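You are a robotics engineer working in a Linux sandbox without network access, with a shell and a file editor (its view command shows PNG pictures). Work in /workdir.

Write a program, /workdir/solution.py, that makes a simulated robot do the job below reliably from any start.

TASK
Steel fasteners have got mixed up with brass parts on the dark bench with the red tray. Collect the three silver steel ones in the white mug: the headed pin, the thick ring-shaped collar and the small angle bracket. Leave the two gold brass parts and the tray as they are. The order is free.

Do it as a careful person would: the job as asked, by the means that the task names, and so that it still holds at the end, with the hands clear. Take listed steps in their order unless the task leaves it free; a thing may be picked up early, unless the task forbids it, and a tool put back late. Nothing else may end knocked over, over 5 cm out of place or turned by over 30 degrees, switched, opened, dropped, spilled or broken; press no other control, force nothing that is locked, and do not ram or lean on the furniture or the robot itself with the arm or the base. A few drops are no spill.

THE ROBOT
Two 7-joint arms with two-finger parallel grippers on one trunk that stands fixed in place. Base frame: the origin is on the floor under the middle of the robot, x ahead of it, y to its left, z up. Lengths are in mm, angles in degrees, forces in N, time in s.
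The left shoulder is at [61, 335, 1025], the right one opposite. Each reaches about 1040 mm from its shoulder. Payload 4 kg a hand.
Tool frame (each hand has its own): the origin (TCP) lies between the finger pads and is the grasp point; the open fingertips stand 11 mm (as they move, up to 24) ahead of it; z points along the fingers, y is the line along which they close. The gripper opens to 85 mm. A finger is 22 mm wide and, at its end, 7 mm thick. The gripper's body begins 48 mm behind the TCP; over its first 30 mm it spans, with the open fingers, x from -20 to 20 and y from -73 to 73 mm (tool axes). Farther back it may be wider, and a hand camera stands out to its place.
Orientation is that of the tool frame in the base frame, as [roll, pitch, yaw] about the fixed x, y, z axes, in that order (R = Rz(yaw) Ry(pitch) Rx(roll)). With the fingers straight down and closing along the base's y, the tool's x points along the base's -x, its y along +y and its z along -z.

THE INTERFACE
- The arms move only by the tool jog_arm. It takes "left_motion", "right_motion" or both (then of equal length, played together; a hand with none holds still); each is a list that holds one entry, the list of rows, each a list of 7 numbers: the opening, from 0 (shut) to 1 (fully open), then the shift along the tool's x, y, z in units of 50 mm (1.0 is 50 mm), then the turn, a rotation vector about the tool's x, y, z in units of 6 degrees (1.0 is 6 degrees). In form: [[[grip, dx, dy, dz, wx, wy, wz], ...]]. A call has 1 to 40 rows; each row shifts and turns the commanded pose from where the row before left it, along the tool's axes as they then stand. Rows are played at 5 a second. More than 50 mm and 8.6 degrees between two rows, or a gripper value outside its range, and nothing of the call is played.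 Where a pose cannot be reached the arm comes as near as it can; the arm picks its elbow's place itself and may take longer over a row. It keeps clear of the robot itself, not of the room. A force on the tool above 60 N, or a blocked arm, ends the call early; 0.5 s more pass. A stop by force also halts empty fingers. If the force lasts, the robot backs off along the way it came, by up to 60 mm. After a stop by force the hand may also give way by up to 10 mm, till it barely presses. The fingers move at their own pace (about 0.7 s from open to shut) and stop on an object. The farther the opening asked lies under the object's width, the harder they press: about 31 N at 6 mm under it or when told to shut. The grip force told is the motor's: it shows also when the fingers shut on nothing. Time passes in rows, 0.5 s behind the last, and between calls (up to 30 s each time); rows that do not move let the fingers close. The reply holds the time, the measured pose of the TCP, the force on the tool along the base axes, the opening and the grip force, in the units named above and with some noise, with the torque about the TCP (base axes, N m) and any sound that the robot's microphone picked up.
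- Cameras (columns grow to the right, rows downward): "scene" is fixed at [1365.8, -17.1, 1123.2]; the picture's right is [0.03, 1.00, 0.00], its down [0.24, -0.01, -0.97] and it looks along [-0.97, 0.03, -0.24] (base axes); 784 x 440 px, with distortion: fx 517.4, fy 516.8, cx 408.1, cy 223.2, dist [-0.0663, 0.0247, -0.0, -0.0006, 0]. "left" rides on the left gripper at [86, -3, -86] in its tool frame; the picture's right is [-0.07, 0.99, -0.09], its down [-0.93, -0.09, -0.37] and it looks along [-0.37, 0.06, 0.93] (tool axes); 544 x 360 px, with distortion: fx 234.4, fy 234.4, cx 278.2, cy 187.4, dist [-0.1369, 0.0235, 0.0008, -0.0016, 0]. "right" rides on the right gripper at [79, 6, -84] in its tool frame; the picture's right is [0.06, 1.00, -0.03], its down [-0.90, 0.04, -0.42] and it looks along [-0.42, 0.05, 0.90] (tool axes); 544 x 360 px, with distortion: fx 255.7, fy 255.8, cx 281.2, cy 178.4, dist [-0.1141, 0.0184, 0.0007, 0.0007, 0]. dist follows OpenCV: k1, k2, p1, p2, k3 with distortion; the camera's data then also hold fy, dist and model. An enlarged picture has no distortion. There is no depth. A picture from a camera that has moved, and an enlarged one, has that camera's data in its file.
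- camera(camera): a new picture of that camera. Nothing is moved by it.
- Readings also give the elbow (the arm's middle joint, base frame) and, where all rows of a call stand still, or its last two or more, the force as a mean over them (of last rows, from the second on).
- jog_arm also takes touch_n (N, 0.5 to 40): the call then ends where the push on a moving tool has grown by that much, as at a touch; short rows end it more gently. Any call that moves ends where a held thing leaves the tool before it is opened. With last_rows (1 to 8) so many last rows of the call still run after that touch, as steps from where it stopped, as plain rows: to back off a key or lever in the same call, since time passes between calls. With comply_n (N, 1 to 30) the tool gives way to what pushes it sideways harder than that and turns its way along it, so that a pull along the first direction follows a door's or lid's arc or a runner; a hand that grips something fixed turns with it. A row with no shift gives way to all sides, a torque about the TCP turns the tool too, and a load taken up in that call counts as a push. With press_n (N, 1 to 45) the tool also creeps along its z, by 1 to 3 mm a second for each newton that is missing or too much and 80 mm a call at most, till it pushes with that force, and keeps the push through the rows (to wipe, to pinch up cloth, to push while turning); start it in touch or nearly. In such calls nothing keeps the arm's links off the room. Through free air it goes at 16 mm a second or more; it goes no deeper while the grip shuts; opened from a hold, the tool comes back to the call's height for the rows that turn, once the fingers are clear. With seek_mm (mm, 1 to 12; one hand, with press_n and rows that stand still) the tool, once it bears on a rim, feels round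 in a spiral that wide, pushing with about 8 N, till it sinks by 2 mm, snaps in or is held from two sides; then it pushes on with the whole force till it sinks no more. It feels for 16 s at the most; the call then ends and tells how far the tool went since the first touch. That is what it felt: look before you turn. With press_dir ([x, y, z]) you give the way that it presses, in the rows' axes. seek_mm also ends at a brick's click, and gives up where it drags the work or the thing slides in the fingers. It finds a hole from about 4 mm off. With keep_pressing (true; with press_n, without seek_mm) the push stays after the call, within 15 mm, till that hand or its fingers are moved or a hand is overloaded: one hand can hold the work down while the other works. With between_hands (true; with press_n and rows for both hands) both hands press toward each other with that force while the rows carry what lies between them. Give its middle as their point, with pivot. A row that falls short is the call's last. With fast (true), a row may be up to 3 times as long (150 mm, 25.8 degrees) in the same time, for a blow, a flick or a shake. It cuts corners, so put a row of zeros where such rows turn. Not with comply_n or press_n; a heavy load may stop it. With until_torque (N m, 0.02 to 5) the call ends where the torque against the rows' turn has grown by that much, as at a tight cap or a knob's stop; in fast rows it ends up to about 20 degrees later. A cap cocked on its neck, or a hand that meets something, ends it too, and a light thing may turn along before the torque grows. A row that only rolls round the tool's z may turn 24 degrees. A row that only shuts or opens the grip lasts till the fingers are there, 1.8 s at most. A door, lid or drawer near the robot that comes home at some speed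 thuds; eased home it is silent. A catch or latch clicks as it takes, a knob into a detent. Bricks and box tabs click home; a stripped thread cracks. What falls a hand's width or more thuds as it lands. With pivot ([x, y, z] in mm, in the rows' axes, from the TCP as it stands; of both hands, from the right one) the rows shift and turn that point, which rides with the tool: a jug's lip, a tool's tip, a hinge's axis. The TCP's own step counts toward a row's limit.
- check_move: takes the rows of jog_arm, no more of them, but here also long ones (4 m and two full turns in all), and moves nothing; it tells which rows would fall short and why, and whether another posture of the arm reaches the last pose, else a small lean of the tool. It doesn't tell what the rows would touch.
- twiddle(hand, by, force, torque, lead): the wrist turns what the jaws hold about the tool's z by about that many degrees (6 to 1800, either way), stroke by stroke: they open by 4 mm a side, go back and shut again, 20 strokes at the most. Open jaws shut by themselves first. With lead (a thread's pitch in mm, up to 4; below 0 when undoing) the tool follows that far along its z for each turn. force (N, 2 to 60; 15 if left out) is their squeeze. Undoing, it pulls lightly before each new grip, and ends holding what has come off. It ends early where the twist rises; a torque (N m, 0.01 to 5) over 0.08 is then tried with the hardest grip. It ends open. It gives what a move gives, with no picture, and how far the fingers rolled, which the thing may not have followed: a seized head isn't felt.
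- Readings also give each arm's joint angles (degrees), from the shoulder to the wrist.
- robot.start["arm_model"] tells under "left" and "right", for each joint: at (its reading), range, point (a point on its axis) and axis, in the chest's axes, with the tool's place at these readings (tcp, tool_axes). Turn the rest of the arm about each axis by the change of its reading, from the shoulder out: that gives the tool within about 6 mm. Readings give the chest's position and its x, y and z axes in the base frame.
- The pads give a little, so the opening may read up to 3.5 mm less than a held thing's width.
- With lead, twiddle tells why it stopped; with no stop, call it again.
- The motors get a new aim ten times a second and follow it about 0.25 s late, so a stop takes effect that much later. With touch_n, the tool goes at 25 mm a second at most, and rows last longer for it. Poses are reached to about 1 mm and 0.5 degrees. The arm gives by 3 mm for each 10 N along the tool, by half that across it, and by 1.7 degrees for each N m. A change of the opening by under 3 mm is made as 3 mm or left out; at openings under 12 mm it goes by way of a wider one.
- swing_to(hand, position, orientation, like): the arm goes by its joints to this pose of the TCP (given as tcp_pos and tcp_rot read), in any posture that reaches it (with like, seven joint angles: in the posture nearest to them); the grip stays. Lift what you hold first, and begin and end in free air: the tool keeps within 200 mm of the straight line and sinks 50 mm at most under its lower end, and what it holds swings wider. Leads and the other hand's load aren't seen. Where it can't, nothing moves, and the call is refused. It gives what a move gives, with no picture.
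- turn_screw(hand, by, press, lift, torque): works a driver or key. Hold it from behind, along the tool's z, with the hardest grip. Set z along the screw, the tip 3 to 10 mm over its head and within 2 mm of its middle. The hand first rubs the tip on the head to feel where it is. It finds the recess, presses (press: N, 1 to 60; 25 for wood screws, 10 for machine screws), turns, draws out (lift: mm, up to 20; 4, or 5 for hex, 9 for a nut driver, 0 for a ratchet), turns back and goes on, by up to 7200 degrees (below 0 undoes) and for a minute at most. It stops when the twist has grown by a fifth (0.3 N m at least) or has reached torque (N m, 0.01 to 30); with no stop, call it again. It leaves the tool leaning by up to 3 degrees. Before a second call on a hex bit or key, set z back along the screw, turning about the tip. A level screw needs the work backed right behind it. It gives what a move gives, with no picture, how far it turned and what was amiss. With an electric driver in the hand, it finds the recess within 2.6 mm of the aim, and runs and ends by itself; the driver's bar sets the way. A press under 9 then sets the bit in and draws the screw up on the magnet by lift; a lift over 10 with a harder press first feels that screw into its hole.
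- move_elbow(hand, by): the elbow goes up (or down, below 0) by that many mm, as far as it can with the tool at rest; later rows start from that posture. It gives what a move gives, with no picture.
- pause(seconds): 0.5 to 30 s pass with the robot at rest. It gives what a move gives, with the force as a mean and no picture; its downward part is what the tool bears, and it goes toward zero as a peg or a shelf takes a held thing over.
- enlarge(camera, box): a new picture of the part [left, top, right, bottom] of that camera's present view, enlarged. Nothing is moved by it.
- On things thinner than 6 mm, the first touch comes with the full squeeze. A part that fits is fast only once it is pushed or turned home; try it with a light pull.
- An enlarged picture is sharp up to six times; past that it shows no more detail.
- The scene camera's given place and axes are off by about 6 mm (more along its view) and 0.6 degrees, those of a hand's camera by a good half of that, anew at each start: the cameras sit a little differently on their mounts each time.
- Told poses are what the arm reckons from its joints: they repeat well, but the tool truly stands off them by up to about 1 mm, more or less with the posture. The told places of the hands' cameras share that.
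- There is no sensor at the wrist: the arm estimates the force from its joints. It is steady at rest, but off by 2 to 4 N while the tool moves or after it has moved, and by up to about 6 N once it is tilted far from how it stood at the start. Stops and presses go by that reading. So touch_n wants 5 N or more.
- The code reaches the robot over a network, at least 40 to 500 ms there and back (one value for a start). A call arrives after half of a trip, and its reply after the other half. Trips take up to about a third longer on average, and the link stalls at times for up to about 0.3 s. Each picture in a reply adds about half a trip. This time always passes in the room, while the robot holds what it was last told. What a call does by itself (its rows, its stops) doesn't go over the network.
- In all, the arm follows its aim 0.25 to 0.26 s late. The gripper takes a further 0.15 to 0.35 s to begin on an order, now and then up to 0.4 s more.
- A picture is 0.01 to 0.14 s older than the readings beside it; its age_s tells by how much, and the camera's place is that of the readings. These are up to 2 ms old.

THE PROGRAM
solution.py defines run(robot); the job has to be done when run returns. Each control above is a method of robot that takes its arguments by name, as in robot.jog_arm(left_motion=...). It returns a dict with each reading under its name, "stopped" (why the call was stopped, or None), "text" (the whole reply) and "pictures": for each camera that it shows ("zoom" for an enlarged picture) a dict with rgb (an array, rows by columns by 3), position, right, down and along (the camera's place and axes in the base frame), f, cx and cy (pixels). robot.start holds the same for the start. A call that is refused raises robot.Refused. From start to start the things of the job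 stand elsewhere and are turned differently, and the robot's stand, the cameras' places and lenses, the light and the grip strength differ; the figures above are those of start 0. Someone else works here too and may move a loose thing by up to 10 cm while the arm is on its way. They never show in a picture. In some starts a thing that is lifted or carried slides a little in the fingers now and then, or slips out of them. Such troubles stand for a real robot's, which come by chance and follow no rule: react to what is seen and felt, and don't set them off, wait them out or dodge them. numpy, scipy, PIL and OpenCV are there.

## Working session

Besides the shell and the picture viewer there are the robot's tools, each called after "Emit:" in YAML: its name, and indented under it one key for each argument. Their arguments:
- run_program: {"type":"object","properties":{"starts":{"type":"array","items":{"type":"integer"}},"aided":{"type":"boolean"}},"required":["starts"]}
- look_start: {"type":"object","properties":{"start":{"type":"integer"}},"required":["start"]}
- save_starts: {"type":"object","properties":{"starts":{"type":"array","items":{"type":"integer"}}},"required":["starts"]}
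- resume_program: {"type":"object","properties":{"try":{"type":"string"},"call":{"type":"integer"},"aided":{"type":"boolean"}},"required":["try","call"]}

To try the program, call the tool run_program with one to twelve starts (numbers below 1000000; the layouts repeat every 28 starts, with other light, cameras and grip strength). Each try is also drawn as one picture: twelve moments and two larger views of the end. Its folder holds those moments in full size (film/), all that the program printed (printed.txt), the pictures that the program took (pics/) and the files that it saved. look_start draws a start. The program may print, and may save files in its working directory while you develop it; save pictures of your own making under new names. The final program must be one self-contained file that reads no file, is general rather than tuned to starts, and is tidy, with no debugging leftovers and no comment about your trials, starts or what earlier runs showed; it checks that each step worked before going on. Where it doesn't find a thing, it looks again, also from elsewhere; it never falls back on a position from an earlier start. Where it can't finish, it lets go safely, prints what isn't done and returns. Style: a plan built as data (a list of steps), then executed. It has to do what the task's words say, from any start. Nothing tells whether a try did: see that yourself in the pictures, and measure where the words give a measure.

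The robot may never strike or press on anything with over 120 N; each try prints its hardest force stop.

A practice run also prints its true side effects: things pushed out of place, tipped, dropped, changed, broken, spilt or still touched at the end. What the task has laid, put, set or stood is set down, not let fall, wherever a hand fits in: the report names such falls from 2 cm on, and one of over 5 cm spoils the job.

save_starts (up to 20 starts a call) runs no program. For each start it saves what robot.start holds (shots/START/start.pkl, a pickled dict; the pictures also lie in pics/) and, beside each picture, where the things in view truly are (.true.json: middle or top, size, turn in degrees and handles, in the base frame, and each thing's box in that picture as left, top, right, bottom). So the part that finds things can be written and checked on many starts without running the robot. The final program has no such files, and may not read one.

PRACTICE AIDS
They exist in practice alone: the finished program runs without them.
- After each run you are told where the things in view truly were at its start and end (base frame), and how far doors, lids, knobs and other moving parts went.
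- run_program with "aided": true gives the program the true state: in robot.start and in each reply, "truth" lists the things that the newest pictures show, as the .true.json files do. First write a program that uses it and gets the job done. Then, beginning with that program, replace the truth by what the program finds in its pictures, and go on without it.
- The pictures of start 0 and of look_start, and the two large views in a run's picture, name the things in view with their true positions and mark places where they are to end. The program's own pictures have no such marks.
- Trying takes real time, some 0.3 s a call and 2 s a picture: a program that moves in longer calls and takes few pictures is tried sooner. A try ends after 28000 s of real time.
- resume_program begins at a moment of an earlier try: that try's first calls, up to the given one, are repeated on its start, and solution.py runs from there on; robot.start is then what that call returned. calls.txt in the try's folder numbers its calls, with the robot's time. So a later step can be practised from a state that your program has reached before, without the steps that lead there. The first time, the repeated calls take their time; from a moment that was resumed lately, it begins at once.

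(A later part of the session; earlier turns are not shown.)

View /workdir/dev/m0.png

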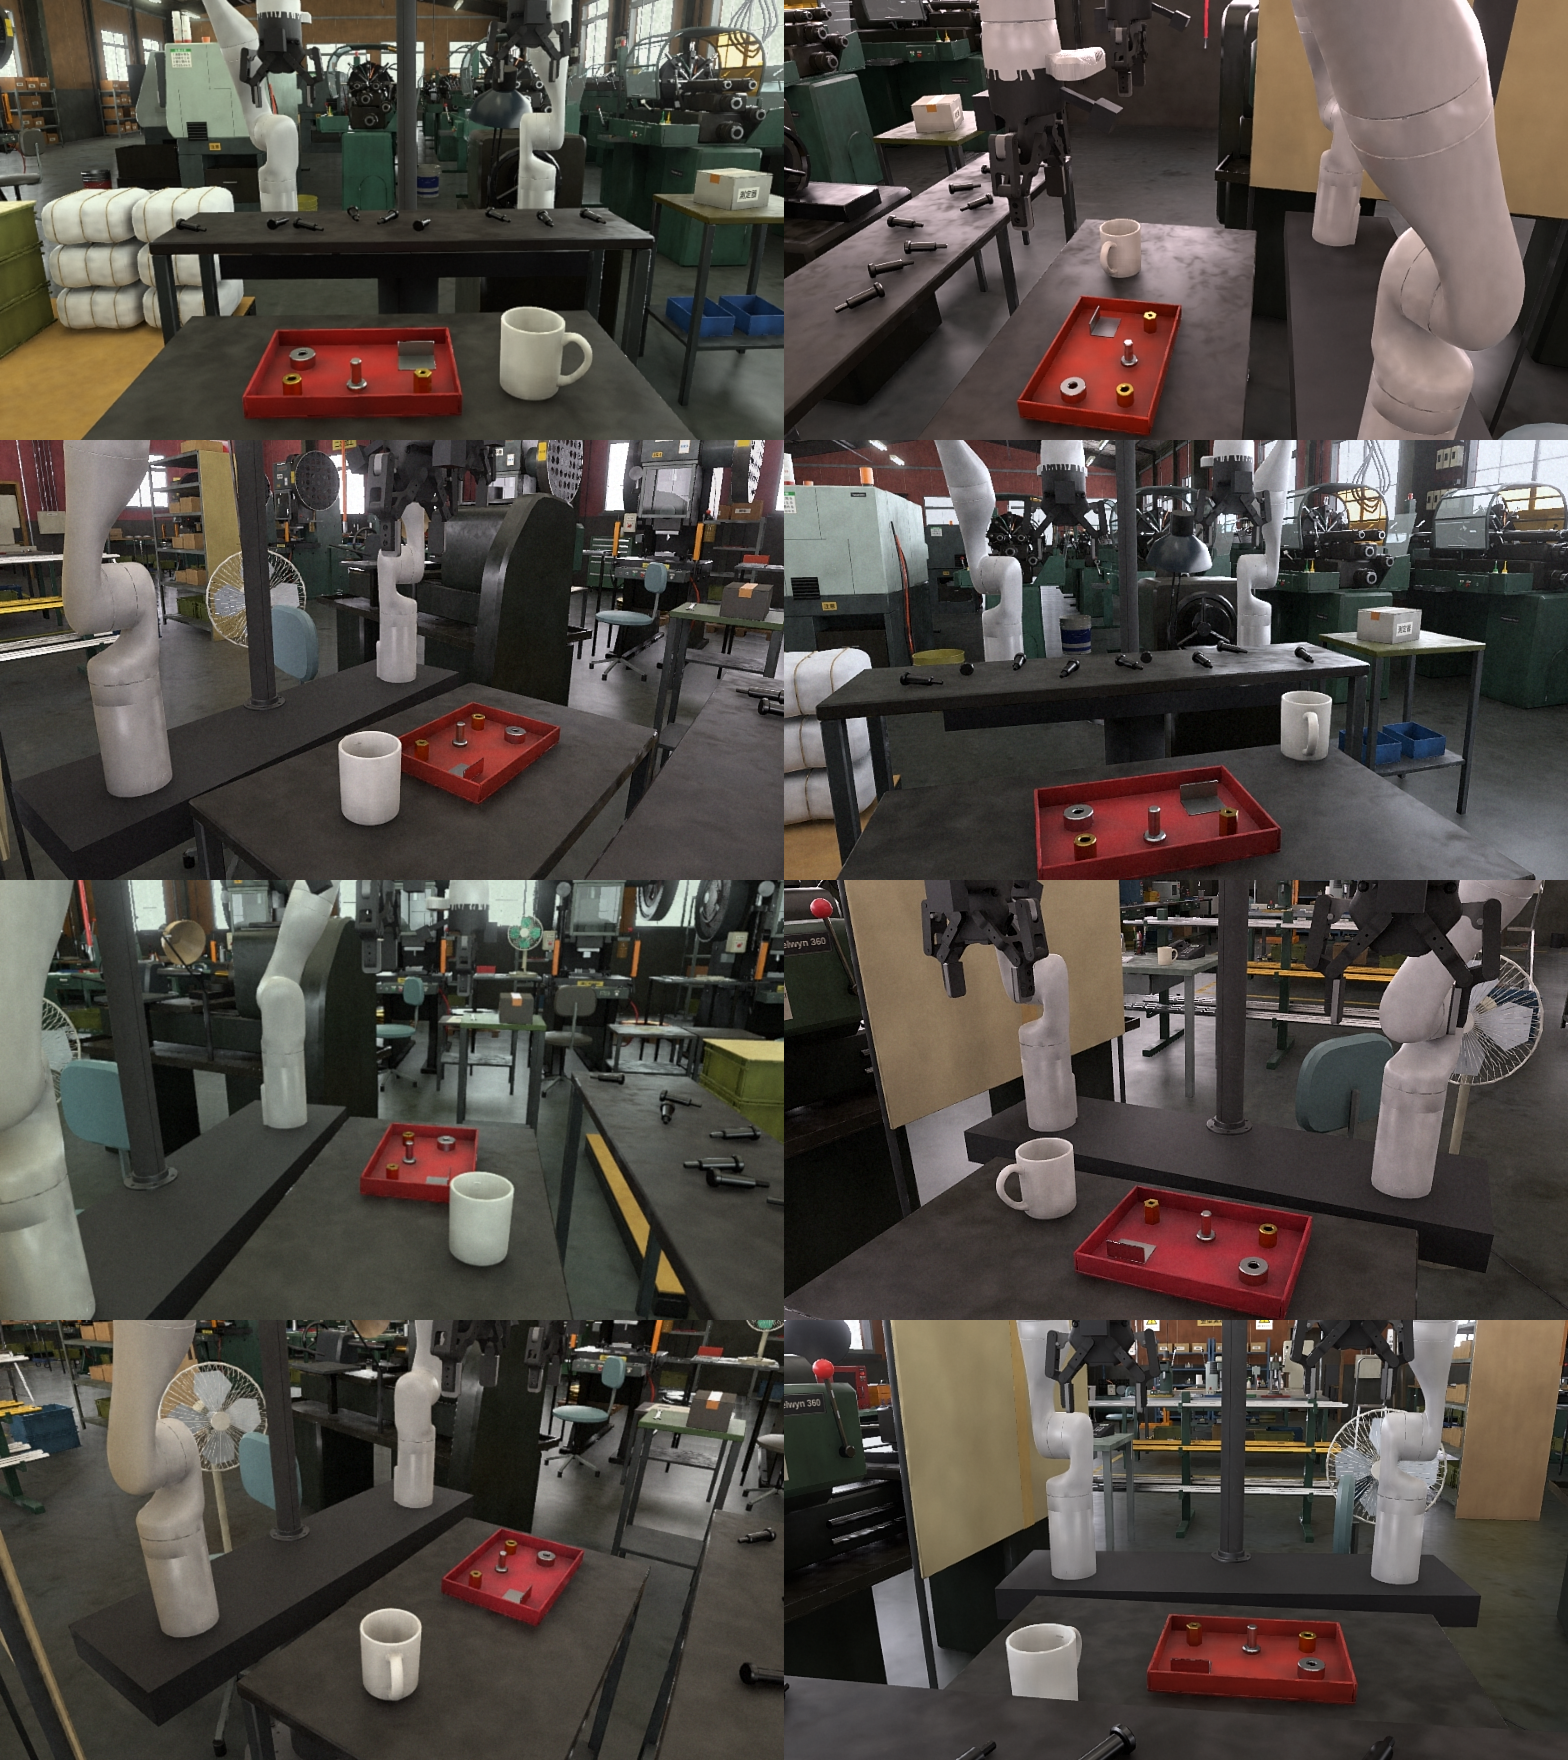

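View /workdir/dev/m1.png

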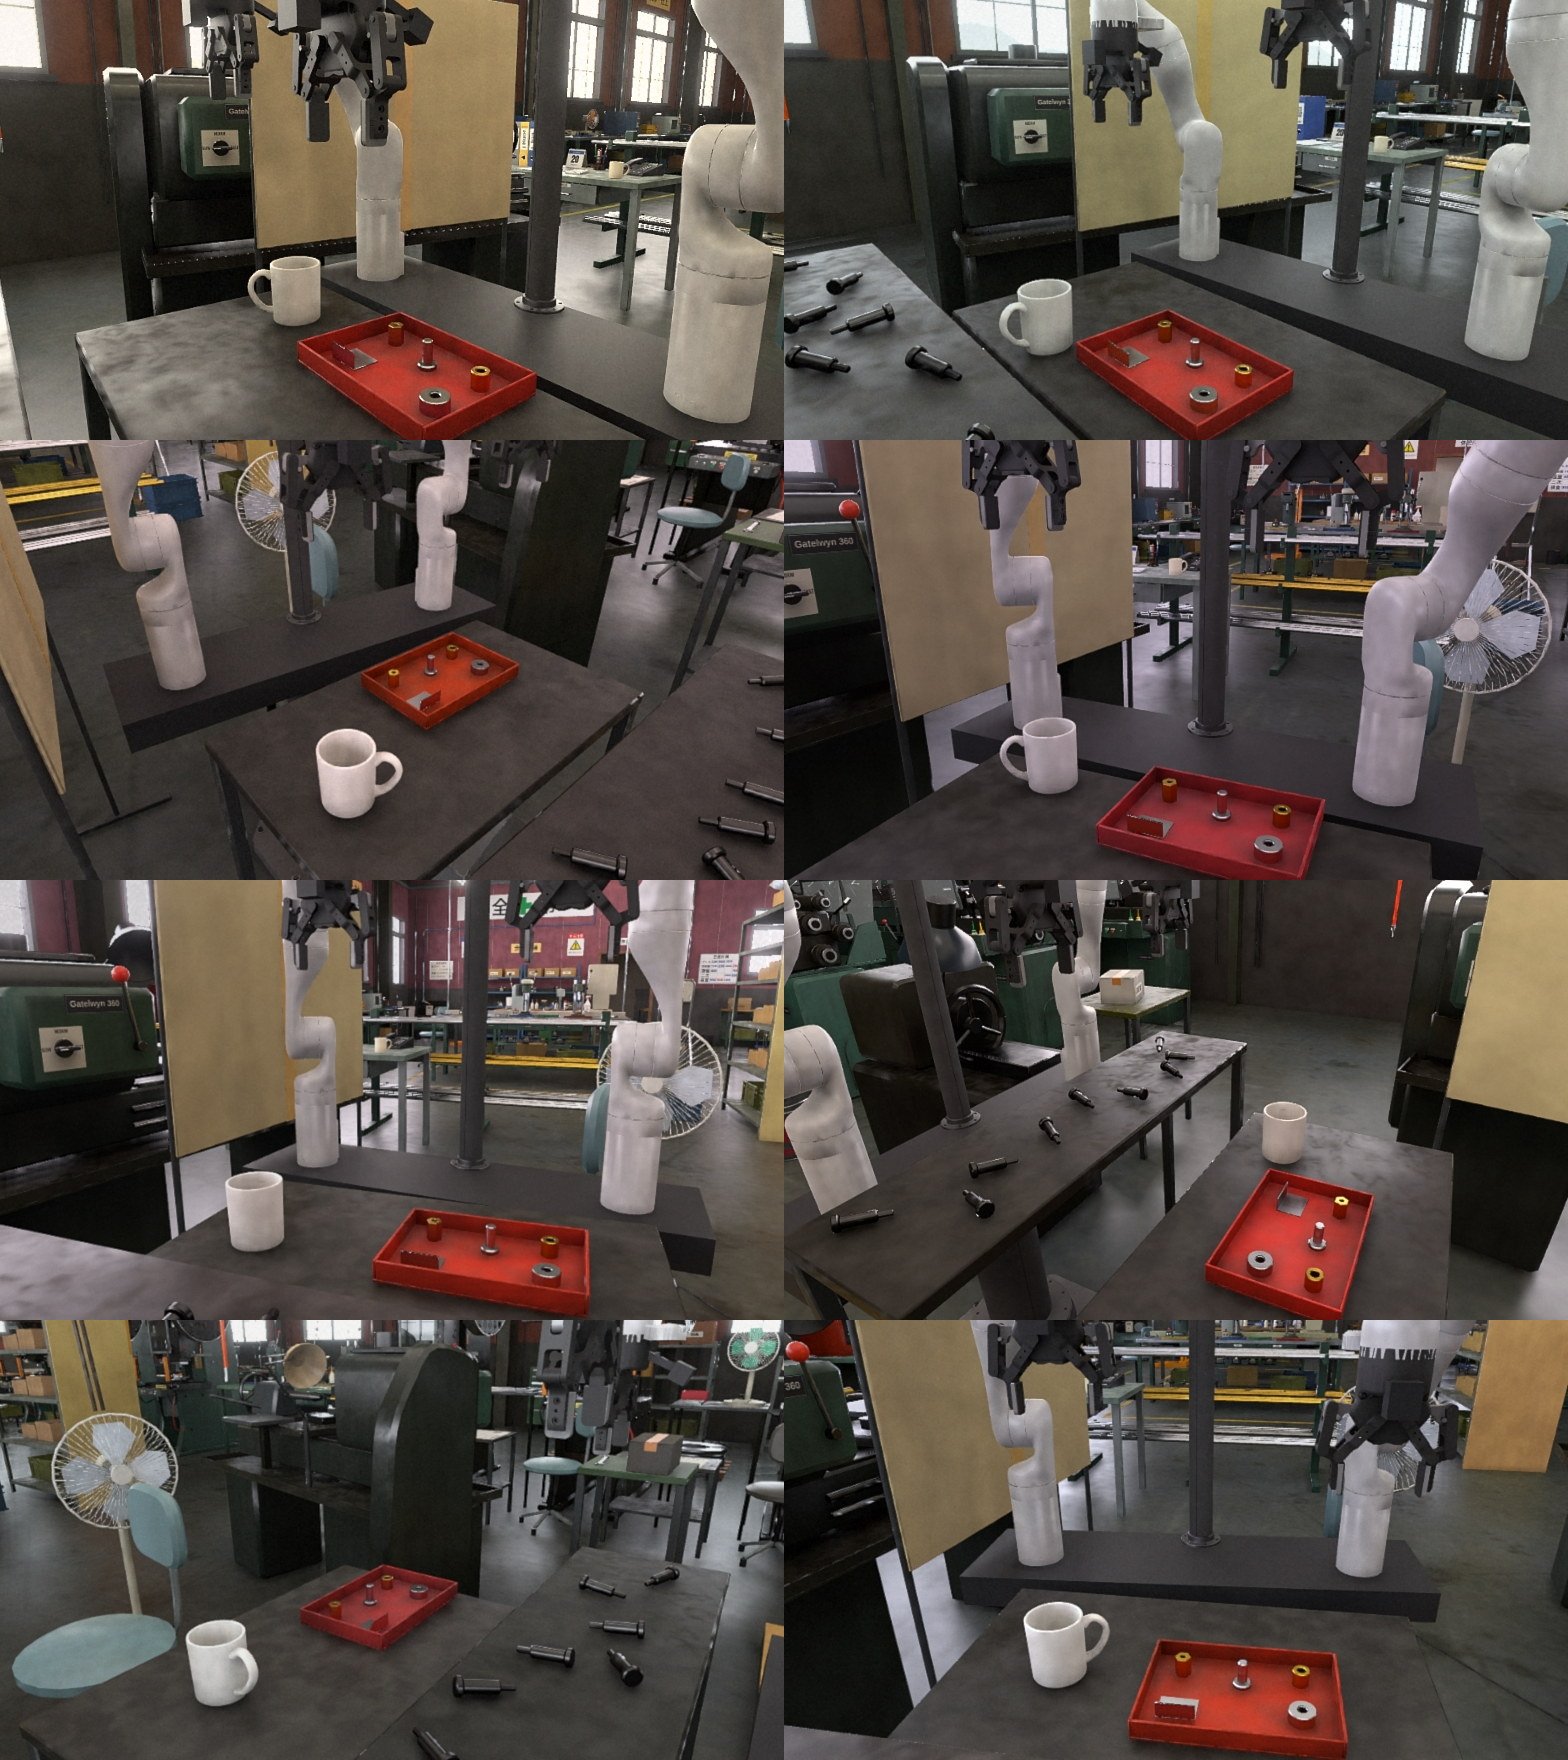

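```bash
cd /workdir && python3 -c "
import json,pickle
for i in range(16):
    seen={}
    for c in ['scene','left','right']:
        for t in json.load(open(f'shots/{i}/pics/000_{c}.true.json'))['things']:
            if t['name']!='piercing punch': seen.setdefault(t['name'],t)
    d=pickle.load(open(f'shots/{i}/start.pkl','rb'))
    print(i,d['left_tcp_pos'],d['left_tcp_rot'],d['right_tcp_pos'],d['right_tcp_rot'],d['pictures']['scene']['position'],d['pictures']['scene']['f'],d['pictures']['left']['f'],d['pictures']['right']['f'])
    for n,t in seen.items(): print('   ',{k:v for k,v in t.items() if k!='box'})
"
```

```text
0 [410.3, 208.3, 1149.9] [180.0, 0.0, 180.0] [399.7, -228.4, 1108.5] [-180.0, 0.0, 180.0] [1365.8  -17.1 1123.2] 517.4 234.4 255.7
    {'name': 'steel collar', 'centre': [703.0, -159.0, 760.0], 'size': [36.0, 36.0, 18.0], 'yaw': 90.0, 'tilt': 0, 'foot_top_z': [751.0, 769.0]}
    {'name': 'lathe mug', 'top': [759.0, 147.0, 754.0], 'size': [51.0, 51.0], 'yaw': 63.0}
    {'name': 'headed pin', 'centre': [762.0, -79.0, 771.0], 'size': [26.0, 26.0, 40.0], 'yaw': 90.0, 'tilt': 0, 'foot_top_z': [751.0, 791.0]}
    {'name': 'angle bracket', 'centre': [702.0, 1.0, 763.0], 'size': [52.0, 40.0, 24.0], 'yaw': 90.0, 'tilt': 0, 'foot_top_z': [751.0, 775.0]}
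1 [471.7, 270.7, 1052.1] [180.0, 0.1, 180.0] [452.9, -79.5, 1119.5] [-180.0, 0.0, -179.9] [ 229.4  762.2 1271.8] 513.3 229.2 226.3
    {'name': 'steel collar', 'centre': [471.0, 245.0, 755.0], 'size': [36.0, 36.0, 18.0], 'yaw': -90.0, 'tilt': 0, 'foot_top_z': [746.0, 764.0]}
    {'name': 'lathe mug', 'top': [497.0, -113.0, 749.0], 'size': [51.0, 51.0], 'yaw': 78.0}
    {'name': 'headed pin', 'centre': [411.0, 165.0, 766.0], 'size': [26.0, 26.0, 40.0], 'yaw': -90.0, 'tilt': 0, 'foot_top_z': [746.0, 786.0]}
    {'name': 'angle bracket', 'centre': [471.0, 85.0, 758.0], 'size': [52.0, 40.0, 24.0], 'yaw': -90.0, 'tilt': 0, 'foot_top_z': [746.0, 770.0]}
    {'name': 'brass bush', 'centre': [396.0, 245.0, 758.0], 'size': [24.0, 24.0, 24.0], 'yaw': -90.0, 'tilt': 0, 'foot_top_z': [746.0, 770.0]}
    {'name': 'red press tray', 'centre': [441.0, 165.0, 757.0], 'size': [260.0, 180.0, 30.0], 'yaw': -90.0, 'tilt': 0, 'foot_top_z': [742.0, 772.0]}
    {'name': 'mug', 'centre': [500.0, -95.0, 790.0], 'size': [116.0, 78.0, 95.0], 'yaw': 78.0, 'tilt': 0, 'foot_top_z': [742.0, 837.0], 'handles': [[511.0, -43.0, 798.0]]}
    {'name': 'hexagon spacer', 'centre': [396.0, 80.0, 761.0], 'size': [23.0, 20.0, 30.0], 'yaw': -90.0, 'tilt': 0, 'foot_top_z': [746.0, 776.0]}
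2 [351.4, 134.8, 1160.8] [-180.0, 0.0, 179.9] [436.3, -146.8, 1096.6] [-180.0, 0.1, 179.9] [ 751.7 -611.3 1123.8] 480.6 254.4 219.5
    {'name': 'steel collar', 'centre': [462.0, 127.0, 767.0], 'size': [36.0, 36.0, 18.0], 'yaw': -95.0, 'tilt': 0, 'foot_top_z': [758.0, 776.0]}
    {'name': 'lathe mug', 'top': [396.0, -183.0, 761.0], 'size': [51.0, 51.0], 'yaw': 159.0}
    {'name': 'headed pin', 'centre': [396.0, 52.0, 778.0], 'size': [26.0, 26.0, 40.0], 'yaw': -95.0, 'tilt': 0, 'foot_top_z': [758.0, 798.0]}
    {'name': 'angle bracket', 'centre': [449.0, -32.0, 770.0], 'size': [52.0, 40.0, 24.0], 'yaw': -95.0, 'tilt': 0, 'foot_top_z': [758.0, 782.0]}
    {'name': 'mug', 'centre': [379.0, -177.0, 802.0], 'size': [116.0, 78.0, 95.0], 'yaw': 159.0, 'tilt': 0, 'foot_top_z': [754.0, 849.0], 'handles': [[329.0, -157.0, 810.0]]}
    {'name': 'hexagon spacer', 'centre': [374.0, -31.0, 773.0], 'size': [23.0, 20.0, 30.0], 'yaw': -95.0, 'tilt': 0, 'foot_top_z': [758.0, 788.0]}
    {'name': 'red press tray', 'centre': [426.0, 50.0, 769.0], 'size': [260.0, 180.0, 30.0], 'yaw': -95.0, 'tilt': 0, 'foot_top_z': [754.0, 784.0]}
    {'name': 'brass bush', 'centre': [388.0, 133.0, 770.0], 'size': [24.0, 24.0, 24.0], 'yaw': -95.0, 'tilt': 0, 'foot_top_z': [758.0, 782.0]}
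3 [441.3, 129.2, 1101.7] [-180.0, 0.0, -179.9] [423.5, -179.2, 1079.7] [-179.9, 0.1, 180.0] [1393.8 -204.7 1088.4] 521.3 259.7 186.3
    {'name': 'steel collar', 'centre': [805.0, -191.0, 768.0], 'size': [36.0, 36.0, 18.0], 'yaw': 92.0, 'tilt': 0, 'foot_top_z': [759.0, 777.0]}
    {'name': 'lathe mug', 'top': [661.0, 182.0, 762.0], 'size': [51.0, 51.0], 'yaw': -18.0}
    {'name': 'headed pin', 'centre': [862.0, -109.0, 779.0], 'size': [26.0, 26.0, 40.0], 'yaw': 92.0, 'tilt': 0, 'foot_top_z': [759.0, 799.0]}
    {'name': 'angle bracket', 'centre': [798.0, -31.0, 771.0], 'size': [52.0, 40.0, 24.0], 'yaw': 92.0, 'tilt': 0, 'foot_top_z': [759.0, 783.0]}
    {'name': 'mug', 'centre': [678.0, 176.0, 803.0], 'size': [116.0, 78.0, 95.0], 'yaw': -18.0, 'tilt': 0, 'foot_top_z': [755.0, 850.0], 'handles': [[729.0, 160.0, 811.0]]}
4 [458.5, 291.0, 1058.4] [-180.0, 0.0, 180.0] [374.1, -44.2, 1117.3] [179.9, -0.1, 179.9] [ 522.9 -684.5 1144.6] 501.9 208.1 249.7
    {'name': 'steel collar', 'centre': [439.0, 230.0, 761.0], 'size': [36.0, 36.0, 18.0], 'yaw': -89.0, 'tilt': 0, 'foot_top_z': [752.0, 770.0]}
    {'name': 'lathe mug', 'top': [517.0, -96.0, 755.0], 'size': [51.0, 51.0], 'yaw': 103.0}
    {'name': 'headed pin', 'centre': [380.0, 149.0, 772.0], 'size': [26.0, 26.0, 40.0], 'yaw': -89.0, 'tilt': 0, 'foot_top_z': [752.0, 792.0]}
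    {'name': 'angle bracket', 'centre': [441.0, 71.0, 764.0], 'size': [52.0, 40.0, 24.0], 'yaw': -89.0, 'tilt': 0, 'foot_top_z': [752.0, 776.0]}
    {'name': 'brass bush', 'centre': [364.0, 229.0, 764.0], 'size': [24.0, 24.0, 24.0], 'yaw': -89.0, 'tilt': 0, 'foot_top_z': [752.0, 776.0]}
    {'name': 'red press tray', 'centre': [410.0, 150.0, 763.0], 'size': [260.0, 180.0, 30.0], 'yaw': -89.0, 'tilt': 0, 'foot_top_z': [748.0, 778.0]}
    {'name': 'mug', 'centre': [513.0, -78.0, 796.0], 'size': [116.0, 78.0, 95.0], 'yaw': 103.0, 'tilt': 0, 'foot_top_z': [748.0, 843.0], 'handles': [[501.0, -26.0, 804.0]]}
    {'name': 'hexagon spacer', 'centre': [366.0, 64.0, 767.0], 'size': [23.0, 20.0, 30.0], 'yaw': -89.0, 'tilt': 0, 'foot_top_z': [752.0, 782.0]}
5 [443.2, 314.9, 1092.3] [180.0, 0.1, -180.0] [448.8, -100.5, 1086.6] [180.0, 0.0, -180.0] [ 950.1  348.3 1198.4] 595.2 252.2 206.6
    {'name': 'steel collar', 'centre': [377.0, 185.0, 754.0], 'size': [36.0, 36.0, 18.0], 'yaw': -87.0, 'tilt': 0, 'foot_top_z': [745.0, 763.0]}
    {'name': 'lathe mug', 'top': [330.0, -142.0, 748.0], 'size': [51.0, 51.0], 'yaw': -26.0}
    {'name': 'headed pin', 'centre': [321.0, 102.0, 765.0], 'size': [26.0, 26.0, 40.0], 'yaw': -87.0, 'tilt': 0, 'foot_top_z': [745.0, 785.0]}
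    {'name': 'angle bracket', 'centre': [386.0, 25.0, 757.0], 'size': [52.0, 40.0, 24.0], 'yaw': -87.0, 'tilt': 0, 'foot_top_z': [745.0, 769.0]}
    {'name': 'mug', 'centre': [346.0, -150.0, 788.0], 'size': [116.0, 78.0, 95.0], 'yaw': -26.0, 'tilt': 0, 'foot_top_z': [741.0, 836.0], 'handles': [[394.0, -174.0, 796.0]]}
    {'name': 'hexagon spacer', 'centre': [311.0, 16.0, 760.0], 'size': [23.0, 20.0, 30.0], 'yaw': -87.0, 'tilt': 0, 'foot_top_z': [745.0, 775.0]}
    {'name': 'brass bush', 'centre': [302.0, 181.0, 757.0], 'size': [24.0, 24.0, 24.0], 'yaw': -87.0, 'tilt': 0, 'foot_top_z': [745.0, 769.0]}
    {'name': 'red press tray', 'centre': [351.0, 104.0, 756.0], 'size': [260.0, 180.0, 30.0], 'yaw': -87.0, 'tilt': 0, 'foot_top_z': [741.0, 771.0]}
6 [405.6, 216.9, 1092.3] [179.8, 0.0, 180.0] [441.2, -130.0, 1136.2] [179.9, 0.0, -180.0] [ 725.2 -662.4 1223.9] 496.7 220.1 257.4
    {'name': 'steel collar', 'centre': [459.0, 206.0, 756.0], 'size': [36.0, 36.0, 18.0], 'yaw': -88.0, 'tilt': 0, 'foot_top_z': [747.0, 765.0]}
    {'name': 'lathe mug', 'top': [411.0, -247.0, 750.0], 'size': [51.0, 51.0], 'yaw': -47.0}
    {'name': 'headed pin', 'centre': [402.0, 124.0, 767.0], 'size': [26.0, 26.0, 40.0], 'yaw': -88.0, 'tilt': 0, 'foot_top_z': [747.0, 787.0]}
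    {'name': 'angle bracket', 'centre': [465.0, 46.0, 759.0], 'size': [52.0, 40.0, 24.0], 'yaw': -88.0, 'tilt': 0, 'foot_top_z': [747.0, 771.0]}
    {'name': 'brass bush', 'centre': [384.0, 203.0, 759.0], 'size': [24.0, 24.0, 24.0], 'yaw': -88.0, 'tilt': 0, 'foot_top_z': [747.0, 771.0]}
    {'name': 'red press tray', 'centre': [432.0, 125.0, 758.0], 'size': [260.0, 180.0, 30.0], 'yaw': -88.0, 'tilt': 0, 'foot_top_z': [743.0, 773.0]}
    {'name': 'mug', 'centre': [423.0, -260.0, 790.0], 'size': [116.0, 78.0, 95.0], 'yaw': -47.0, 'tilt': 0, 'foot_top_z': [743.0, 838.0], 'handles': [[460.0, -299.0, 798.0]]}
    {'name': 'hexagon spacer', 'centre': [390.0, 38.0, 762.0], 'size': [23.0, 20.0, 30.0], 'yaw': -88.0, 'tilt': 0, 'foot_top_z': [747.0, 777.0]}
7 [441.1, 127.5, 1122.8] [180.0, 0.0, 179.8] [421.0, -183.8, 1105.0] [-180.0, 0.0, -180.0] [1185.1  -40.5 1153.1] 579.5 230.3 226.8
    {'name': 'steel collar', 'centre': [491.0, 92.0, 764.0], 'size': [36.0, 36.0, 18.0], 'yaw': -95.0, 'tilt': 0, 'foot_top_z': [755.0, 773.0]}
    {'name': 'lathe mug', 'top': [581.0, -240.0, 758.0], 'size': [51.0, 51.0], 'yaw': 160.0}
    {'name': 'headed pin', 'centre': [425.0, 17.0, 775.0], 'size': [26.0, 26.0, 40.0], 'yaw': -95.0, 'tilt': 0, 'foot_top_z': [755.0, 795.0]}
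    {'name': 'angle bracket', 'centre': [479.0, -67.0, 767.0], 'size': [52.0, 40.0, 24.0], 'yaw': -95.0, 'tilt': 0, 'foot_top_z': [755.0, 779.0]}
    {'name': 'mug', 'centre': [564.0, -233.0, 799.0], 'size': [116.0, 78.0, 95.0], 'yaw': 160.0, 'tilt': 0, 'foot_top_z': [751.0, 846.0], 'handles': [[514.0, -215.0, 807.0]]}
    {'name': 'hexagon spacer', 'centre': [404.0, -66.0, 770.0], 'size': [23.0, 20.0, 30.0], 'yaw': -95.0, 'tilt': 0, 'foot_top_z': [755.0, 785.0]}
    {'name': 'brass bush', 'centre': [417.0, 98.0, 767.0], 'size': [24.0, 24.0, 24.0], 'yaw': -95.0, 'tilt': 0, 'foot_top_z': [755.0, 779.0]}
    {'name': 'red press tray', 'centre': [455.0, 15.0, 766.0], 'size': [260.0, 180.0, 30.0], 'yaw': -95.0, 'tilt': 0, 'foot_top_z': [751.0, 781.0]}
8 [440.5, 132.3, 1060.6] [-179.9, 0.1, -180.0] [414.3, -198.9, 1107.9] [180.0, 0.0, 180.0] [ 707.6  540.9 1075.7] 523.5 234.6 238.2
    {'name': 'steel collar', 'centre': [332.0, 144.0, 759.0], 'size': [36.0, 36.0, 18.0], 'yaw': -90.0, 'tilt': 0, 'foot_top_z': [750.0, 768.0]}
    {'name': 'lathe mug', 'top': [318.0, -206.0, 753.0], 'size': [51.0, 51.0], 'yaw': -28.0}
    {'name': 'headed pin', 'centre': [272.0, 64.0, 770.0], 'size': [26.0, 26.0, 40.0], 'yaw': -90.0, 'tilt': 0, 'foot_top_z': [750.0, 790.0]}
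    {'name': 'angle bracket', 'centre': [332.0, -16.0, 762.0], 'size': [52.0, 40.0, 24.0], 'yaw': -90.0, 'tilt': 0, 'foot_top_z': [750.0, 774.0]}
    {'name': 'mug', 'centre': [334.0, -215.0, 793.0], 'size': [116.0, 78.0, 95.0], 'yaw': -28.0, 'tilt': 0, 'foot_top_z': [746.0, 841.0], 'handles': [[382.0, -240.0, 801.0]]}
    {'name': 'red press tray', 'centre': [302.0, 64.0, 761.0], 'size': [260.0, 180.0, 30.0], 'yaw': -90.0, 'tilt': 0, 'foot_top_z': [746.0, 776.0]}
    {'name': 'brass bush', 'centre': [257.0, 144.0, 762.0], 'size': [24.0, 24.0, 24.0], 'yaw': -90.0, 'tilt': 0, 'foot_top_z': [750.0, 774.0]}
    {'name': 'hexagon spacer', 'centre': [258.0, -21.0, 765.0], 'size': [23.0, 20.0, 30.0], 'yaw': -90.0, 'tilt': 0, 'foot_top_z': [750.0, 780.0]}
9 [354.7, 124.2, 1159.5] [-180.0, 0.0, 179.9] [413.4, -199.7, 1099.2] [180.0, 0.0, -179.7] [ 968.6  484.2 1150.1] 521.8 220.7 235.2
    {'name': 'steel collar', 'centre': [537.0, 110.0, 768.0], 'size': [36.0, 36.0, 18.0], 'yaw': -94.0, 'tilt': 0, 'foot_top_z': [759.0, 777.0]}
    {'name': 'lathe mug', 'top': [584.0, -174.0, 762.0], 'size': [51.0, 51.0], 'yaw': -1.0}
    {'name': 'headed pin', 'centre': [471.0, 35.0, 779.0], 'size': [26.0, 26.0, 40.0], 'yaw': -94.0, 'tilt': 0, 'foot_top_z': [759.0, 799.0]}
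    {'name': 'angle bracket', 'centre': [525.0, -49.0, 771.0], 'size': [52.0, 40.0, 24.0], 'yaw': -94.0, 'tilt': 0, 'foot_top_z': [759.0, 783.0]}
    {'name': 'mug', 'centre': [602.0, -174.0, 802.0], 'size': [116.0, 78.0, 95.0], 'yaw': -1.0, 'tilt': 0, 'foot_top_z': [755.0, 850.0], 'handles': [[656.0, -175.0, 810.0]]}
    {'name': 'hexagon spacer', 'centre': [450.0, -49.0, 774.0], 'size': [23.0, 20.0, 30.0], 'yaw': -94.0, 'tilt': 0, 'foot_top_z': [759.0, 789.0]}
    {'name': 'brass bush', 'centre': [462.0, 116.0, 771.0], 'size': [24.0, 24.0, 24.0], 'yaw': -94.0, 'tilt': 0, 'foot_top_z': [759.0, 783.0]}
    {'name': 'red press tray', 'centre': [501.0, 33.0, 770.0], 'size': [260.0, 180.0, 30.0], 'yaw': -94.0, 'tilt': 0, 'foot_top_z': [755.0, 785.0]}
10 [399.6, 227.5, 1129.5] [180.0, 0.0, 180.0] [432.6, -154.3, 1111.3] [-179.9, -0.1, -179.9] [ 981.7 -456.6 1283. ] 487.3 231.9 216.9
    {'name': 'steel collar', 'centre': [399.0, 171.0, 767.0], 'size': [36.0, 36.0, 18.0], 'yaw': -83.0, 'tilt': 0, 'foot_top_z': [758.0, 776.0]}
    {'name': 'lathe mug', 'top': [541.0, -219.0, 761.0], 'size': [51.0, 51.0], 'yaw': 54.0}
    {'name': 'headed pin', 'centre': [348.0, 84.0, 778.0], 'size': [26.0, 26.0, 40.0], 'yaw': -83.0, 'tilt': 0, 'foot_top_z': [758.0, 798.0]}
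    {'name': 'angle bracket', 'centre': [417.0, 12.0, 770.0], 'size': [52.0, 40.0, 24.0], 'yaw': -83.0, 'tilt': 0, 'foot_top_z': [758.0, 782.0]}
    {'name': 'mug', 'centre': [552.0, -204.0, 801.0], 'size': [116.0, 78.0, 95.0], 'yaw': 54.0, 'tilt': 0, 'foot_top_z': [754.0, 849.0], 'handles': [[584.0, -161.0, 809.0]]}
    {'name': 'brass bush', 'centre': [324.0, 162.0, 770.0], 'size': [24.0, 24.0, 24.0], 'yaw': -83.0, 'tilt': 0, 'foot_top_z': [758.0, 782.0]}
    {'name': 'hexagon spacer', 'centre': [343.0, -2.0, 773.0], 'size': [23.0, 20.0, 30.0], 'yaw': -83.0, 'tilt': 0, 'foot_top_z': [758.0, 788.0]}
    {'name': 'red press tray', 'centre': [378.0, 88.0, 769.0], 'size': [260.0, 180.0, 30.0], 'yaw': -83.0, 'tilt': 0, 'foot_top_z': [754.0, 784.0]}
11 [385.6, 250.9, 1135.0] [-180.0, 0.0, -179.9] [368.5, -75.4, 1148.1] [-180.0, 0.0, 180.0] [ 883.7  342.3 1171.7] 549.6 199.7 211.7
    {'name': 'steel collar', 'centre': [303.0, 213.0, 758.0], 'size': [36.0, 36.0, 18.0], 'yaw': -88.0, 'tilt': 0, 'foot_top_z': [749.0, 767.0]}
    {'name': 'lathe mug', 'top': [260.0, -142.0, 752.0], 'size': [51.0, 51.0], 'yaw': -51.0}
    {'name': 'headed pin', 'centre': [246.0, 132.0, 769.0], 'size': [26.0, 26.0, 40.0], 'yaw': -88.0, 'tilt': 0, 'foot_top_z': [749.0, 789.0]}
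    {'name': 'angle bracket', 'centre': [308.0, 53.0, 761.0], 'size': [52.0, 40.0, 24.0], 'yaw': -88.0, 'tilt': 0, 'foot_top_z': [749.0, 773.0]}
    {'name': 'mug', 'centre': [271.0, -156.0, 793.0], 'size': [116.0, 78.0, 95.0], 'yaw': -51.0, 'tilt': 0, 'foot_top_z': [745.0, 840.0], 'handles': [[305.0, -198.0, 801.0]]}
    {'name': 'brass bush', 'centre': [228.0, 211.0, 761.0], 'size': [24.0, 24.0, 24.0], 'yaw': -88.0, 'tilt': 0, 'foot_top_z': [749.0, 773.0]}
    {'name': 'red press tray', 'centre': [276.0, 133.0, 760.0], 'size': [260.0, 180.0, 30.0], 'yaw': -88.0, 'tilt': 0, 'foot_top_z': [745.0, 775.0]}
    {'name': 'hexagon spacer', 'centre': [233.0, 46.0, 764.0], 'size': [23.0, 20.0, 30.0], 'yaw': -88.0, 'tilt': 0, 'foot_top_z': [749.0, 779.0]}
12 [394.0, 237.1, 1166.2] [180.0, 0.0, -180.0] [360.6, -107.8, 1166.2] [179.9, 0.1, 179.9] [1052.   306.3 1108.5] 531.9 258.3 245.0
    {'name': 'steel collar', 'centre': [432.0, 239.0, 772.0], 'size': [36.0, 36.0, 18.0], 'yaw': -85.0, 'tilt': 0, 'foot_top_z': [763.0, 781.0]}
    {'name': 'lathe mug', 'top': [477.0, -171.0, 766.0], 'size': [51.0, 51.0], 'yaw': -157.0}
    {'name': 'headed pin', 'centre': [379.0, 154.0, 783.0], 'size': [26.0, 26.0, 40.0], 'yaw': -85.0, 'tilt': 0, 'foot_top_z': [763.0, 803.0]}
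    {'name': 'angle bracket', 'centre': [446.0, 79.0, 775.0], 'size': [52.0, 40.0, 24.0], 'yaw': -85.0, 'tilt': 0, 'foot_top_z': [763.0, 787.0]}
    {'name': 'mug', 'centre': [460.0, -178.0, 807.0], 'size': [116.0, 78.0, 95.0], 'yaw': -157.0, 'tilt': 0, 'foot_top_z': [759.0, 854.0], 'handles': [[411.0, -199.0, 815.0]]}
    {'name': 'brass bush', 'centre': [357.0, 232.0, 775.0], 'size': [24.0, 24.0, 24.0], 'yaw': -85.0, 'tilt': 0, 'foot_top_z': [763.0, 787.0]}
    {'name': 'red press tray', 'centre': [409.0, 156.0, 774.0], 'size': [260.0, 180.0, 30.0], 'yaw': -85.0, 'tilt': 0, 'foot_top_z': [759.0, 789.0]}
    {'name': 'hexagon spacer', 'centre': [372.0, 68.0, 778.0], 'size': [23.0, 20.0, 30.0], 'yaw': -85.0, 'tilt': 0, 'foot_top_z': [763.0, 793.0]}
13 [436.0, 146.0, 1138.3] [-180.0, 0.0, 180.0] [423.4, -177.6, 1148.8] [-180.0, 0.1, -179.9] [ 867.9 -657.3 1253.5] 484.4 238.6 213.5
    {'name': 'steel collar', 'centre': [731.0, -170.0, 772.0], 'size': [36.0, 36.0, 18.0], 'yaw': 88.0, 'tilt': 0, 'foot_top_z': [763.0, 781.0]}
    {'name': 'lathe mug', 'top': [672.0, 142.0, 766.0], 'size': [51.0, 51.0], 'yaw': 112.0}
    {'name': 'headed pin', 'centre': [793.0, -92.0, 783.0], 'size': [26.0, 26.0, 40.0], 'yaw': 88.0, 'tilt': 0, 'foot_top_z': [763.0, 803.0]}
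    {'name': 'angle bracket', 'centre': [735.0, -10.0, 775.0], 'size': [52.0, 40.0, 24.0], 'yaw': 88.0, 'tilt': 0, 'foot_top_z': [763.0, 787.0]}
    {'name': 'mug', 'centre': [666.0, 159.0, 806.0], 'size': [116.0, 78.0, 95.0], 'yaw': 112.0, 'tilt': 0, 'foot_top_z': [759.0, 854.0], 'handles': [[646.0, 208.0, 814.0]]}
14 [350.3, 137.3, 1165.1] [-179.9, 0.0, 180.0] [410.4, -206.7, 1094.4] [180.0, 0.0, 179.9] [ 173.4  660.6 1229.2] 566.3 198.3 230.5
    {'name': 'steel collar', 'centre': [742.0, -200.0, 772.0], 'size': [36.0, 36.0, 18.0], 'yaw': 92.0, 'tilt': 0, 'foot_top_z': [763.0, 781.0]}
    {'name': 'lathe mug', 'top': [793.0, 233.0, 766.0], 'size': [51.0, 51.0], 'yaw': -179.0}
    {'name': 'headed pin', 'centre': [799.0, -118.0, 783.0], 'size': [26.0, 26.0, 40.0], 'yaw': 92.0, 'tilt': 0, 'foot_top_z': [763.0, 803.0]}
    {'name': 'angle bracket', 'centre': [737.0, -40.0, 775.0], 'size': [52.0, 40.0, 24.0], 'yaw': 92.0, 'tilt': 0, 'foot_top_z': [763.0, 787.0]}
15 [490.3, 235.1, 1051.2] [-180.0, 0.0, -179.9] [437.3, -142.8, 1125.7] [179.9, 0.0, 179.8] [1099.   73. 1234.] 556.7 259.8 238.9
    {'name': 'steel collar', 'centre': [533.0, 167.0, 758.0], 'size': [36.0, 36.0, 18.0], 'yaw': -94.0, 'tilt': 0, 'foot_top_z': [749.0, 767.0]}
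    {'name': 'lathe mug', 'top': [453.0, -170.0, 752.0], 'size': [51.0, 51.0], 'yaw': 116.0}
    {'name': 'headed pin', 'centre': [467.0, 91.0, 769.0], 'size': [26.0, 26.0, 40.0], 'yaw': -94.0, 'tilt': 0, 'foot_top_z': [749.0, 789.0]}
    {'name': 'angle bracket', 'centre': [521.0, 7.0, 761.0], 'size': [52.0, 40.0, 24.0], 'yaw': -94.0, 'tilt': 0, 'foot_top_z': [749.0, 773.0]}
    {'name': 'brass bush', 'centre': [458.0, 172.0, 761.0], 'size': [24.0, 24.0, 24.0], 'yaw': -94.0, 'tilt': 0, 'foot_top_z': [749.0, 773.0]}
    {'name': 'red press tray', 'centre': [497.0, 89.0, 760.0], 'size': [260.0, 180.0, 30.0], 'yaw': -94.0, 'tilt': 0, 'foot_top_z': [745.0, 775.0]}
    {'name': 'mug', 'centre': [445.0, -154.0, 792.0], 'size': [116.0, 78.0, 95.0], 'yaw': 116.0, 'tilt': 0, 'foot_top_z': [745.0, 840.0], 'handles': [[422.0, -106.0, 800.0]]}
    {'name': 'hexagon spacer', 'centre': [446.0, 8.0, 764.0], 'size': [23.0, 20.0, 30.0], 'yaw': -94.0, 'tilt': 0, 'foot_top_z': [749.0, 779.0]}
```

```bash
cd /workdir && cat > dev/lib0.py <<'EOF'
import numpy as np, cv2, pickle, time
from scipy.spatial.transform import Rotation as Rot
np.set_printoptions(precision=1, suppress=True, linewidth=150)
def pose(r,h):
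    return np.array(r[h+'_tcp_pos'],float), Rot.from_euler('xyz',r[h+'_tcp_rot'],degrees=True).as_matrix()
def down(yaw,pitch=0,roll=0):
    return (Rot.from_euler('z',yaw,degrees=True)*Rot.from_euler('x',180,degrees=True)*Rot.from_euler('y',pitch,degrees=True)*Rot.from_euler('x',roll,degrees=True)).as_matrix()
class H:
    def __init__(s,robot,h):
        s.robot=robot; s.h=h; s.r=robot.start; s.g=1.0; s.n=0; s.log=[]
    def pose(s): return pose(s.r,s.h)
    def rows(s,p,R,step=40,turn=8):
        p0,R0=s.pose()
        if R is None: R=R0
        w=Rot.from_matrix(R0.T@R).as_rotvec(degrees=True)
        n=int(max(1,np.ceil(np.linalg.norm(p-p0)/step),np.ceil(np.linalg.norm(w)/turn)))
        out=[]
        for i in range(n):
            Ri=R0@Rot.from_rotvec(w*i/n,degrees=True).as_matrix()
            out.append([s.g]+list(Ri.T@(p-p0)/n/50)+list(w/n/6))
        return [[float(x) for x in r] for r in out]
    def go(s,p,R=None,step=40,turn=8,**k):
        rows=s.rows(np.array(p,float),R,step,turn)
        for i in range(0,len(rows),40):
            s.r=s.robot.jog_arm(**{s.h+'_motion':[rows[i:i+40]]},**k)
            if s.r['stopped']: print('STOP',s.r['stopped']); break
        return s.r
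    def grip(s,w):
        s.g=w/85
        s.r=s.robot.jog_arm(**{s.h+'_motion':[[[s.g,0,0,0,0,0,0]]*2]})
        return s.r[s.h+'_grip_width']
    def swing(s,p,R,**k):
        s.r=s.robot.swing_to(hand=s.h,position=[float(x) for x in p],orientation=[float(x) for x in Rot.from_matrix(R).as_euler('xyz',degrees=True)],**k)
    def say(s,t=''):
        r=s.r;h=s.h
        print(t,r['time_s'],r[h+'_tcp_pos'],r[h+'_tcp_rot'],'F',r[h+'_ft_force'],'w',r[h+'_grip_width'],r[h+'_grip_force'],'q',r[h+'_joint angles'])
    def shot(s,tag,box=None,cam=None):
        cam=cam or s.h
        r=s.robot.camera(camera=cam) if box is None else s.robot.enlarge(camera=cam,box=[int(b) for b in box])
        pic=r['pictures'][cam if box is None else 'zoom']
        s.log.append(dict(tag=tag,pic=pic,pose=s.pose(),truth=r.get('truth'),box=box,w=s.r[s.h+'_grip_width'],text=r['text']))
        return pic
    def save(s): pickle.dump(s.log,open(f'log_{s.h}.pkl','wb'))
def proj(pic,P):
    P=np.atleast_2d(P)-pic['position']
    x=P@pic['right']/(P@pic['along']); y=P@pic['down']/(P@pic['along'])
    k1,k2,p1,p2,k3=pic.get('dist',np.zeros(5))
    r=x*x+y*y; f=1+k1*r+k2*r*r+k3*r**3
    return np.c_[pic['f']*(x*f+2*p1*x*y+p2*(r+2*x*x))+pic['cx'],pic.get('fy',pic['f'])*(y*f+p1*(r+2*y*y)+2*p2*x*y)+pic['cy']]
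def truth(r):
    t=r['truth']
    return {x['name']:x for x in (t['things'] if isinstance(t,dict) else t)}
EOF
cat dev/lib0.py > solution.py; cat >> solution.py <<'EOF'
def run(robot):
    print(type(robot.start['truth']), str(robot.start['truth'])[:300])
    T=truth(robot.start)
    a=H(robot,'right')
    b=H(robot,'left')
    b.go([350,450,1150]); b.say('park')
    print(b.r['text'], b.r.keys(), b.r['pictures'].keys())
    mug=np.array(T['lathe mug']['top']); pin=np.array(T['headed pin']['centre'])
    a.swing([450,-50,1080],down(0)); a.say('swing'); print(a.r['text'])
    a.shot('survey')
    p=a.shot('surveyz',[0,0,544,360]); print({k:(v if k!='rgb' else v.shape) for k,v in p.items()}); print(a.log[-1]['text'])
    for name in ['headed pin','steel collar','angle bracket']:
        c=np.array(T[name]['centre'])
        a.go(c+[-20,0,80],down(0)); a.say(name)
        p=a.shot(name)
        u,v=proj(p,c)[0]
        p=a.shot(name+'z',[u-60,v-60,u+60,v+60]); print({k:(v if k!='rgb' else v.shape) for k,v in p.items()})
    a.go(a.pose()[0]+[0,0,80])
    a.go(mug+[0,0,150],down(0))
    p=a.shot('mug'); u,v=proj(p,mug+[0,0,70])[0]
    a.shot('mugz',[u-90,v-90,u+90,v+90])
    u,v=proj(robot.start['pictures']['scene'],mug+[0,0,100])[0]
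    print(robot.check_move(right_motion=[[[1,10,0,0,0,0,0],[1,0,0,0,0,0,30]]]))
    for w in [40,16,3]:
        a.grip(w)
        a.go(mug+[0,0,115]); a.say('above')
        a.shot('side',[u-80,v-90,u+80,v+70],'scene')
        a.go(mug+[0,0,40],step=3,touch_n=6); a.say('probe %d'%w); print(a.r['text'][:300])
        a.shot('sidein',[u-80,v-90,u+80,v+70],'scene')
        a.shot('in')
        a.go(mug+[0,0,125])
    a.save()
EOF
```

```text
(no output)
```

Emit:
run_program:
  starts: [1]
  aided: true

```text
start 1: the program ran to its end; ended at 55 s after 39 calls; force stops 0; side effects: none; picture: runs/002_start1/film.png
truly, at the start (base frame, mm): steel collar middle [471.0, 245.0, 755.0], turned -90.0 degrees; lathe mug top [497.0, -113.0, 749.0], turned 78.0 degrees; headed pin middle [411.0, 165.0, 766.0], turned -90.0 degrees; angle bracket middle [471.0, 85.0, 758.0], turned -90.0 degrees; brass bush middle [396.0, 245.0, 758.0], turned -90.0 degrees; red press tray middle [441.0, 165.0, 757.0], turned -90.0 degrees; mug middle [500.0, -95.0, 790.0], turned 78.0 degrees; hexagon spacer middle [396.0, 80.0, 761.0], turned -90.0 degrees; piercing punch middle [796.0, 234.0, 861.0], turned 125.0 degrees; piercing punch middle [811.0, 138.0, 861.0], turned -62.0 degrees; piercing punch middle [796.0, 66.0, 861.0], turned -87.0 degrees; piercing punch middle [807.0, -123.0, 861.0], turned 121.0 degrees
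truly, at the end (base frame, mm): steel collar middle [471.0, 245.0, 755.0], turned -90.0 degrees; lathe mug top [497.0, -113.0, 749.0], turned 79.0 degrees; headed pin middle [411.0, 165.0, 766.0], turned -90.0 degrees; angle bracket middle [471.0, 85.0, 758.0], turned -90.0 degrees; mug middle [500.0, -96.0, 790.0], turned 79.0 degrees; hexagon spacer middle [396.0, 80.0, 761.0], turned -90.0 degrees; piercing punch middle [807.0, -123.0, 861.0], turned 121.0 degrees; red press tray middle [441.0, 165.0, 757.0], turned -90.0 degrees; piercing punch middle [796.0, 66.0, 861.0], turned -87.0 degrees; brass bush middle [396.0, 245.0, 758.0], turned -90.0 degrees; piercing punch middle [792.0, -374.0, 861.0], turned -91.0 degrees; piercing punch middle [882.0, -209.0, 861.0], turned -68.0 degrees; piercing punch middle [811.0, 138.0, 861.0], turned -62.0 degrees; piercing punch middle [894.0, -15.0, 861.0], turned -109.0 degrees; piercing punch middle [866.0, -317.0, 861.0], turned -124.0 degrees; piercing punch middle [796.0, 234.0, 861.0], turned 125.0 degrees
, 879.0]}, {'name': 'piercing punch', 'centre': [866.0, -317.0, 861.0], 'size': [24.0, 23.0, 68.0], 'yaw': -124.0, 'tilt': 95, 'foot_top_z': [844.0, 879.0]}, {'name': 'piercing punch', 'centre': [796.0, 234.0, 861.0], 'size': [24.0, 23.0, 68.0], 'yaw': 125.0, 'tilt': 95, 'foot_top_z': [844.0, 879.0]}], 'pictures': {}}
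above 28.7 [497.9, -113.4, 863.4] [179.9, 0.1, 0.3] F [0.0, -0.1, 0.1] w 40.5 0.1 q [50.6, 39.4, 39.4, 94.2, -28.6, 57.1, -1.2]
STOP stopped in row 17 (right hand): the force on the tool changed by as much as was asked; the commanded pose now lies on the row's line, as far along as the tool got
probe 40 33.3 [497.6, -112.7, 820.9] [179.7, 0.1, 0.3] F [-0.9, 0.4, 1.2] w 40.0 0.0 q [49.0, 43.1, 36.6, 96.4, -31.1, 51.3, 0.5]
time_s: 33.3
left_tcp_pos: [349.8, 450.0, 1150.0]
left_tcp_rot: [180.0, 0.1, -179.9]
left_ft_force: [-1.4, 0.7, 0.6]
left_wrist_torque: [-0.13, -0.39, 0.03]
left_grip_width: 85.2
left_grip_force: 0.0
left_joint angles: [-88.4, 29.1, -106.1, 86.1, 28.5, 101.1, 166.1]
left_elbow: [52.0, 530.1, 1394.9]
above 38.0 [497.0, -112.9, 864.0] [179.9, 0.1, 0.3] F [0.1, 0.6, 1.2] w 15.6 0.1 q [50.0, 39.0, 38.2, 94.3, -27.7, 56.7, -2.1]
STOP stopped in row 19 (right hand): the force on the tool changed by as much as was asked; the commanded pose now lies on the row's line, as far along as the tool got
probe 16 43.0 [497.1, -112.6, 816.4] [180.0, 0.1, 0.4] F [-1.5, -0.8, 2.6] w 15.6 0.1 q [48.7, 43.3, 36.1, 96.8, -31.5, 50.6, 0.9]
time_s: 43.0
left_tcp_pos: [349.8, 450.0, 1150.0]
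left_tcp_rot: [180.0, 0.1, -179.9]
left_ft_force: [-1.1, 1.1, 1.0]
left_wrist_torque: [-0.15, -0.34, 0.04]
left_grip_width: 85.2
left_grip_force: 0.0
left_joint angles: [-88.4, 29.1, -106.1, 86.1, 28.5, 101.1, 166.1]
left_elbow: [52.0, 530.1, 1394.9]
above 47.6 [497.2, -113.1, 863.0] [179.9, 0.1, 0.3] F [-2.2, -1.4, 0.8] w 3.2 0.1 q [49.8, 39.1, 38.0, 94.3, -27.6, 56.5, -2.1]
STOP stopped in row 20 (right hand): the force on the tool changed by as much as was asked; the commanded pose now lies on the row's line, as far along as the tool got
probe 3 52.8 [497.3, -113.3, 812.9] [180.0, 0.0, 0.3] F [-2.2, -1.6, 2.4] w 2.7 0.1 q [47.8, 43.2, 34.6, 97.0, -30.7, 49.6, 0.3]
time_s: 52.8
left_tcp_pos: [349.7, 449.9, 1150.1]
left_tcp_rot: [180.0, 0.1, -179.9]
left_ft_force: [-1.1, 0.8, 0.5]
left_wrist_torque: [-0.14, -0.35, 0.01]
left_grip_width: 85.2
left_grip_force: 0.0
left_joint angles: [-88.4, 29.1, -106.1, 86.1, 28.5, 101.1, 166.1]
left_elbow: [52.0, 530.1, 1394.9]
```

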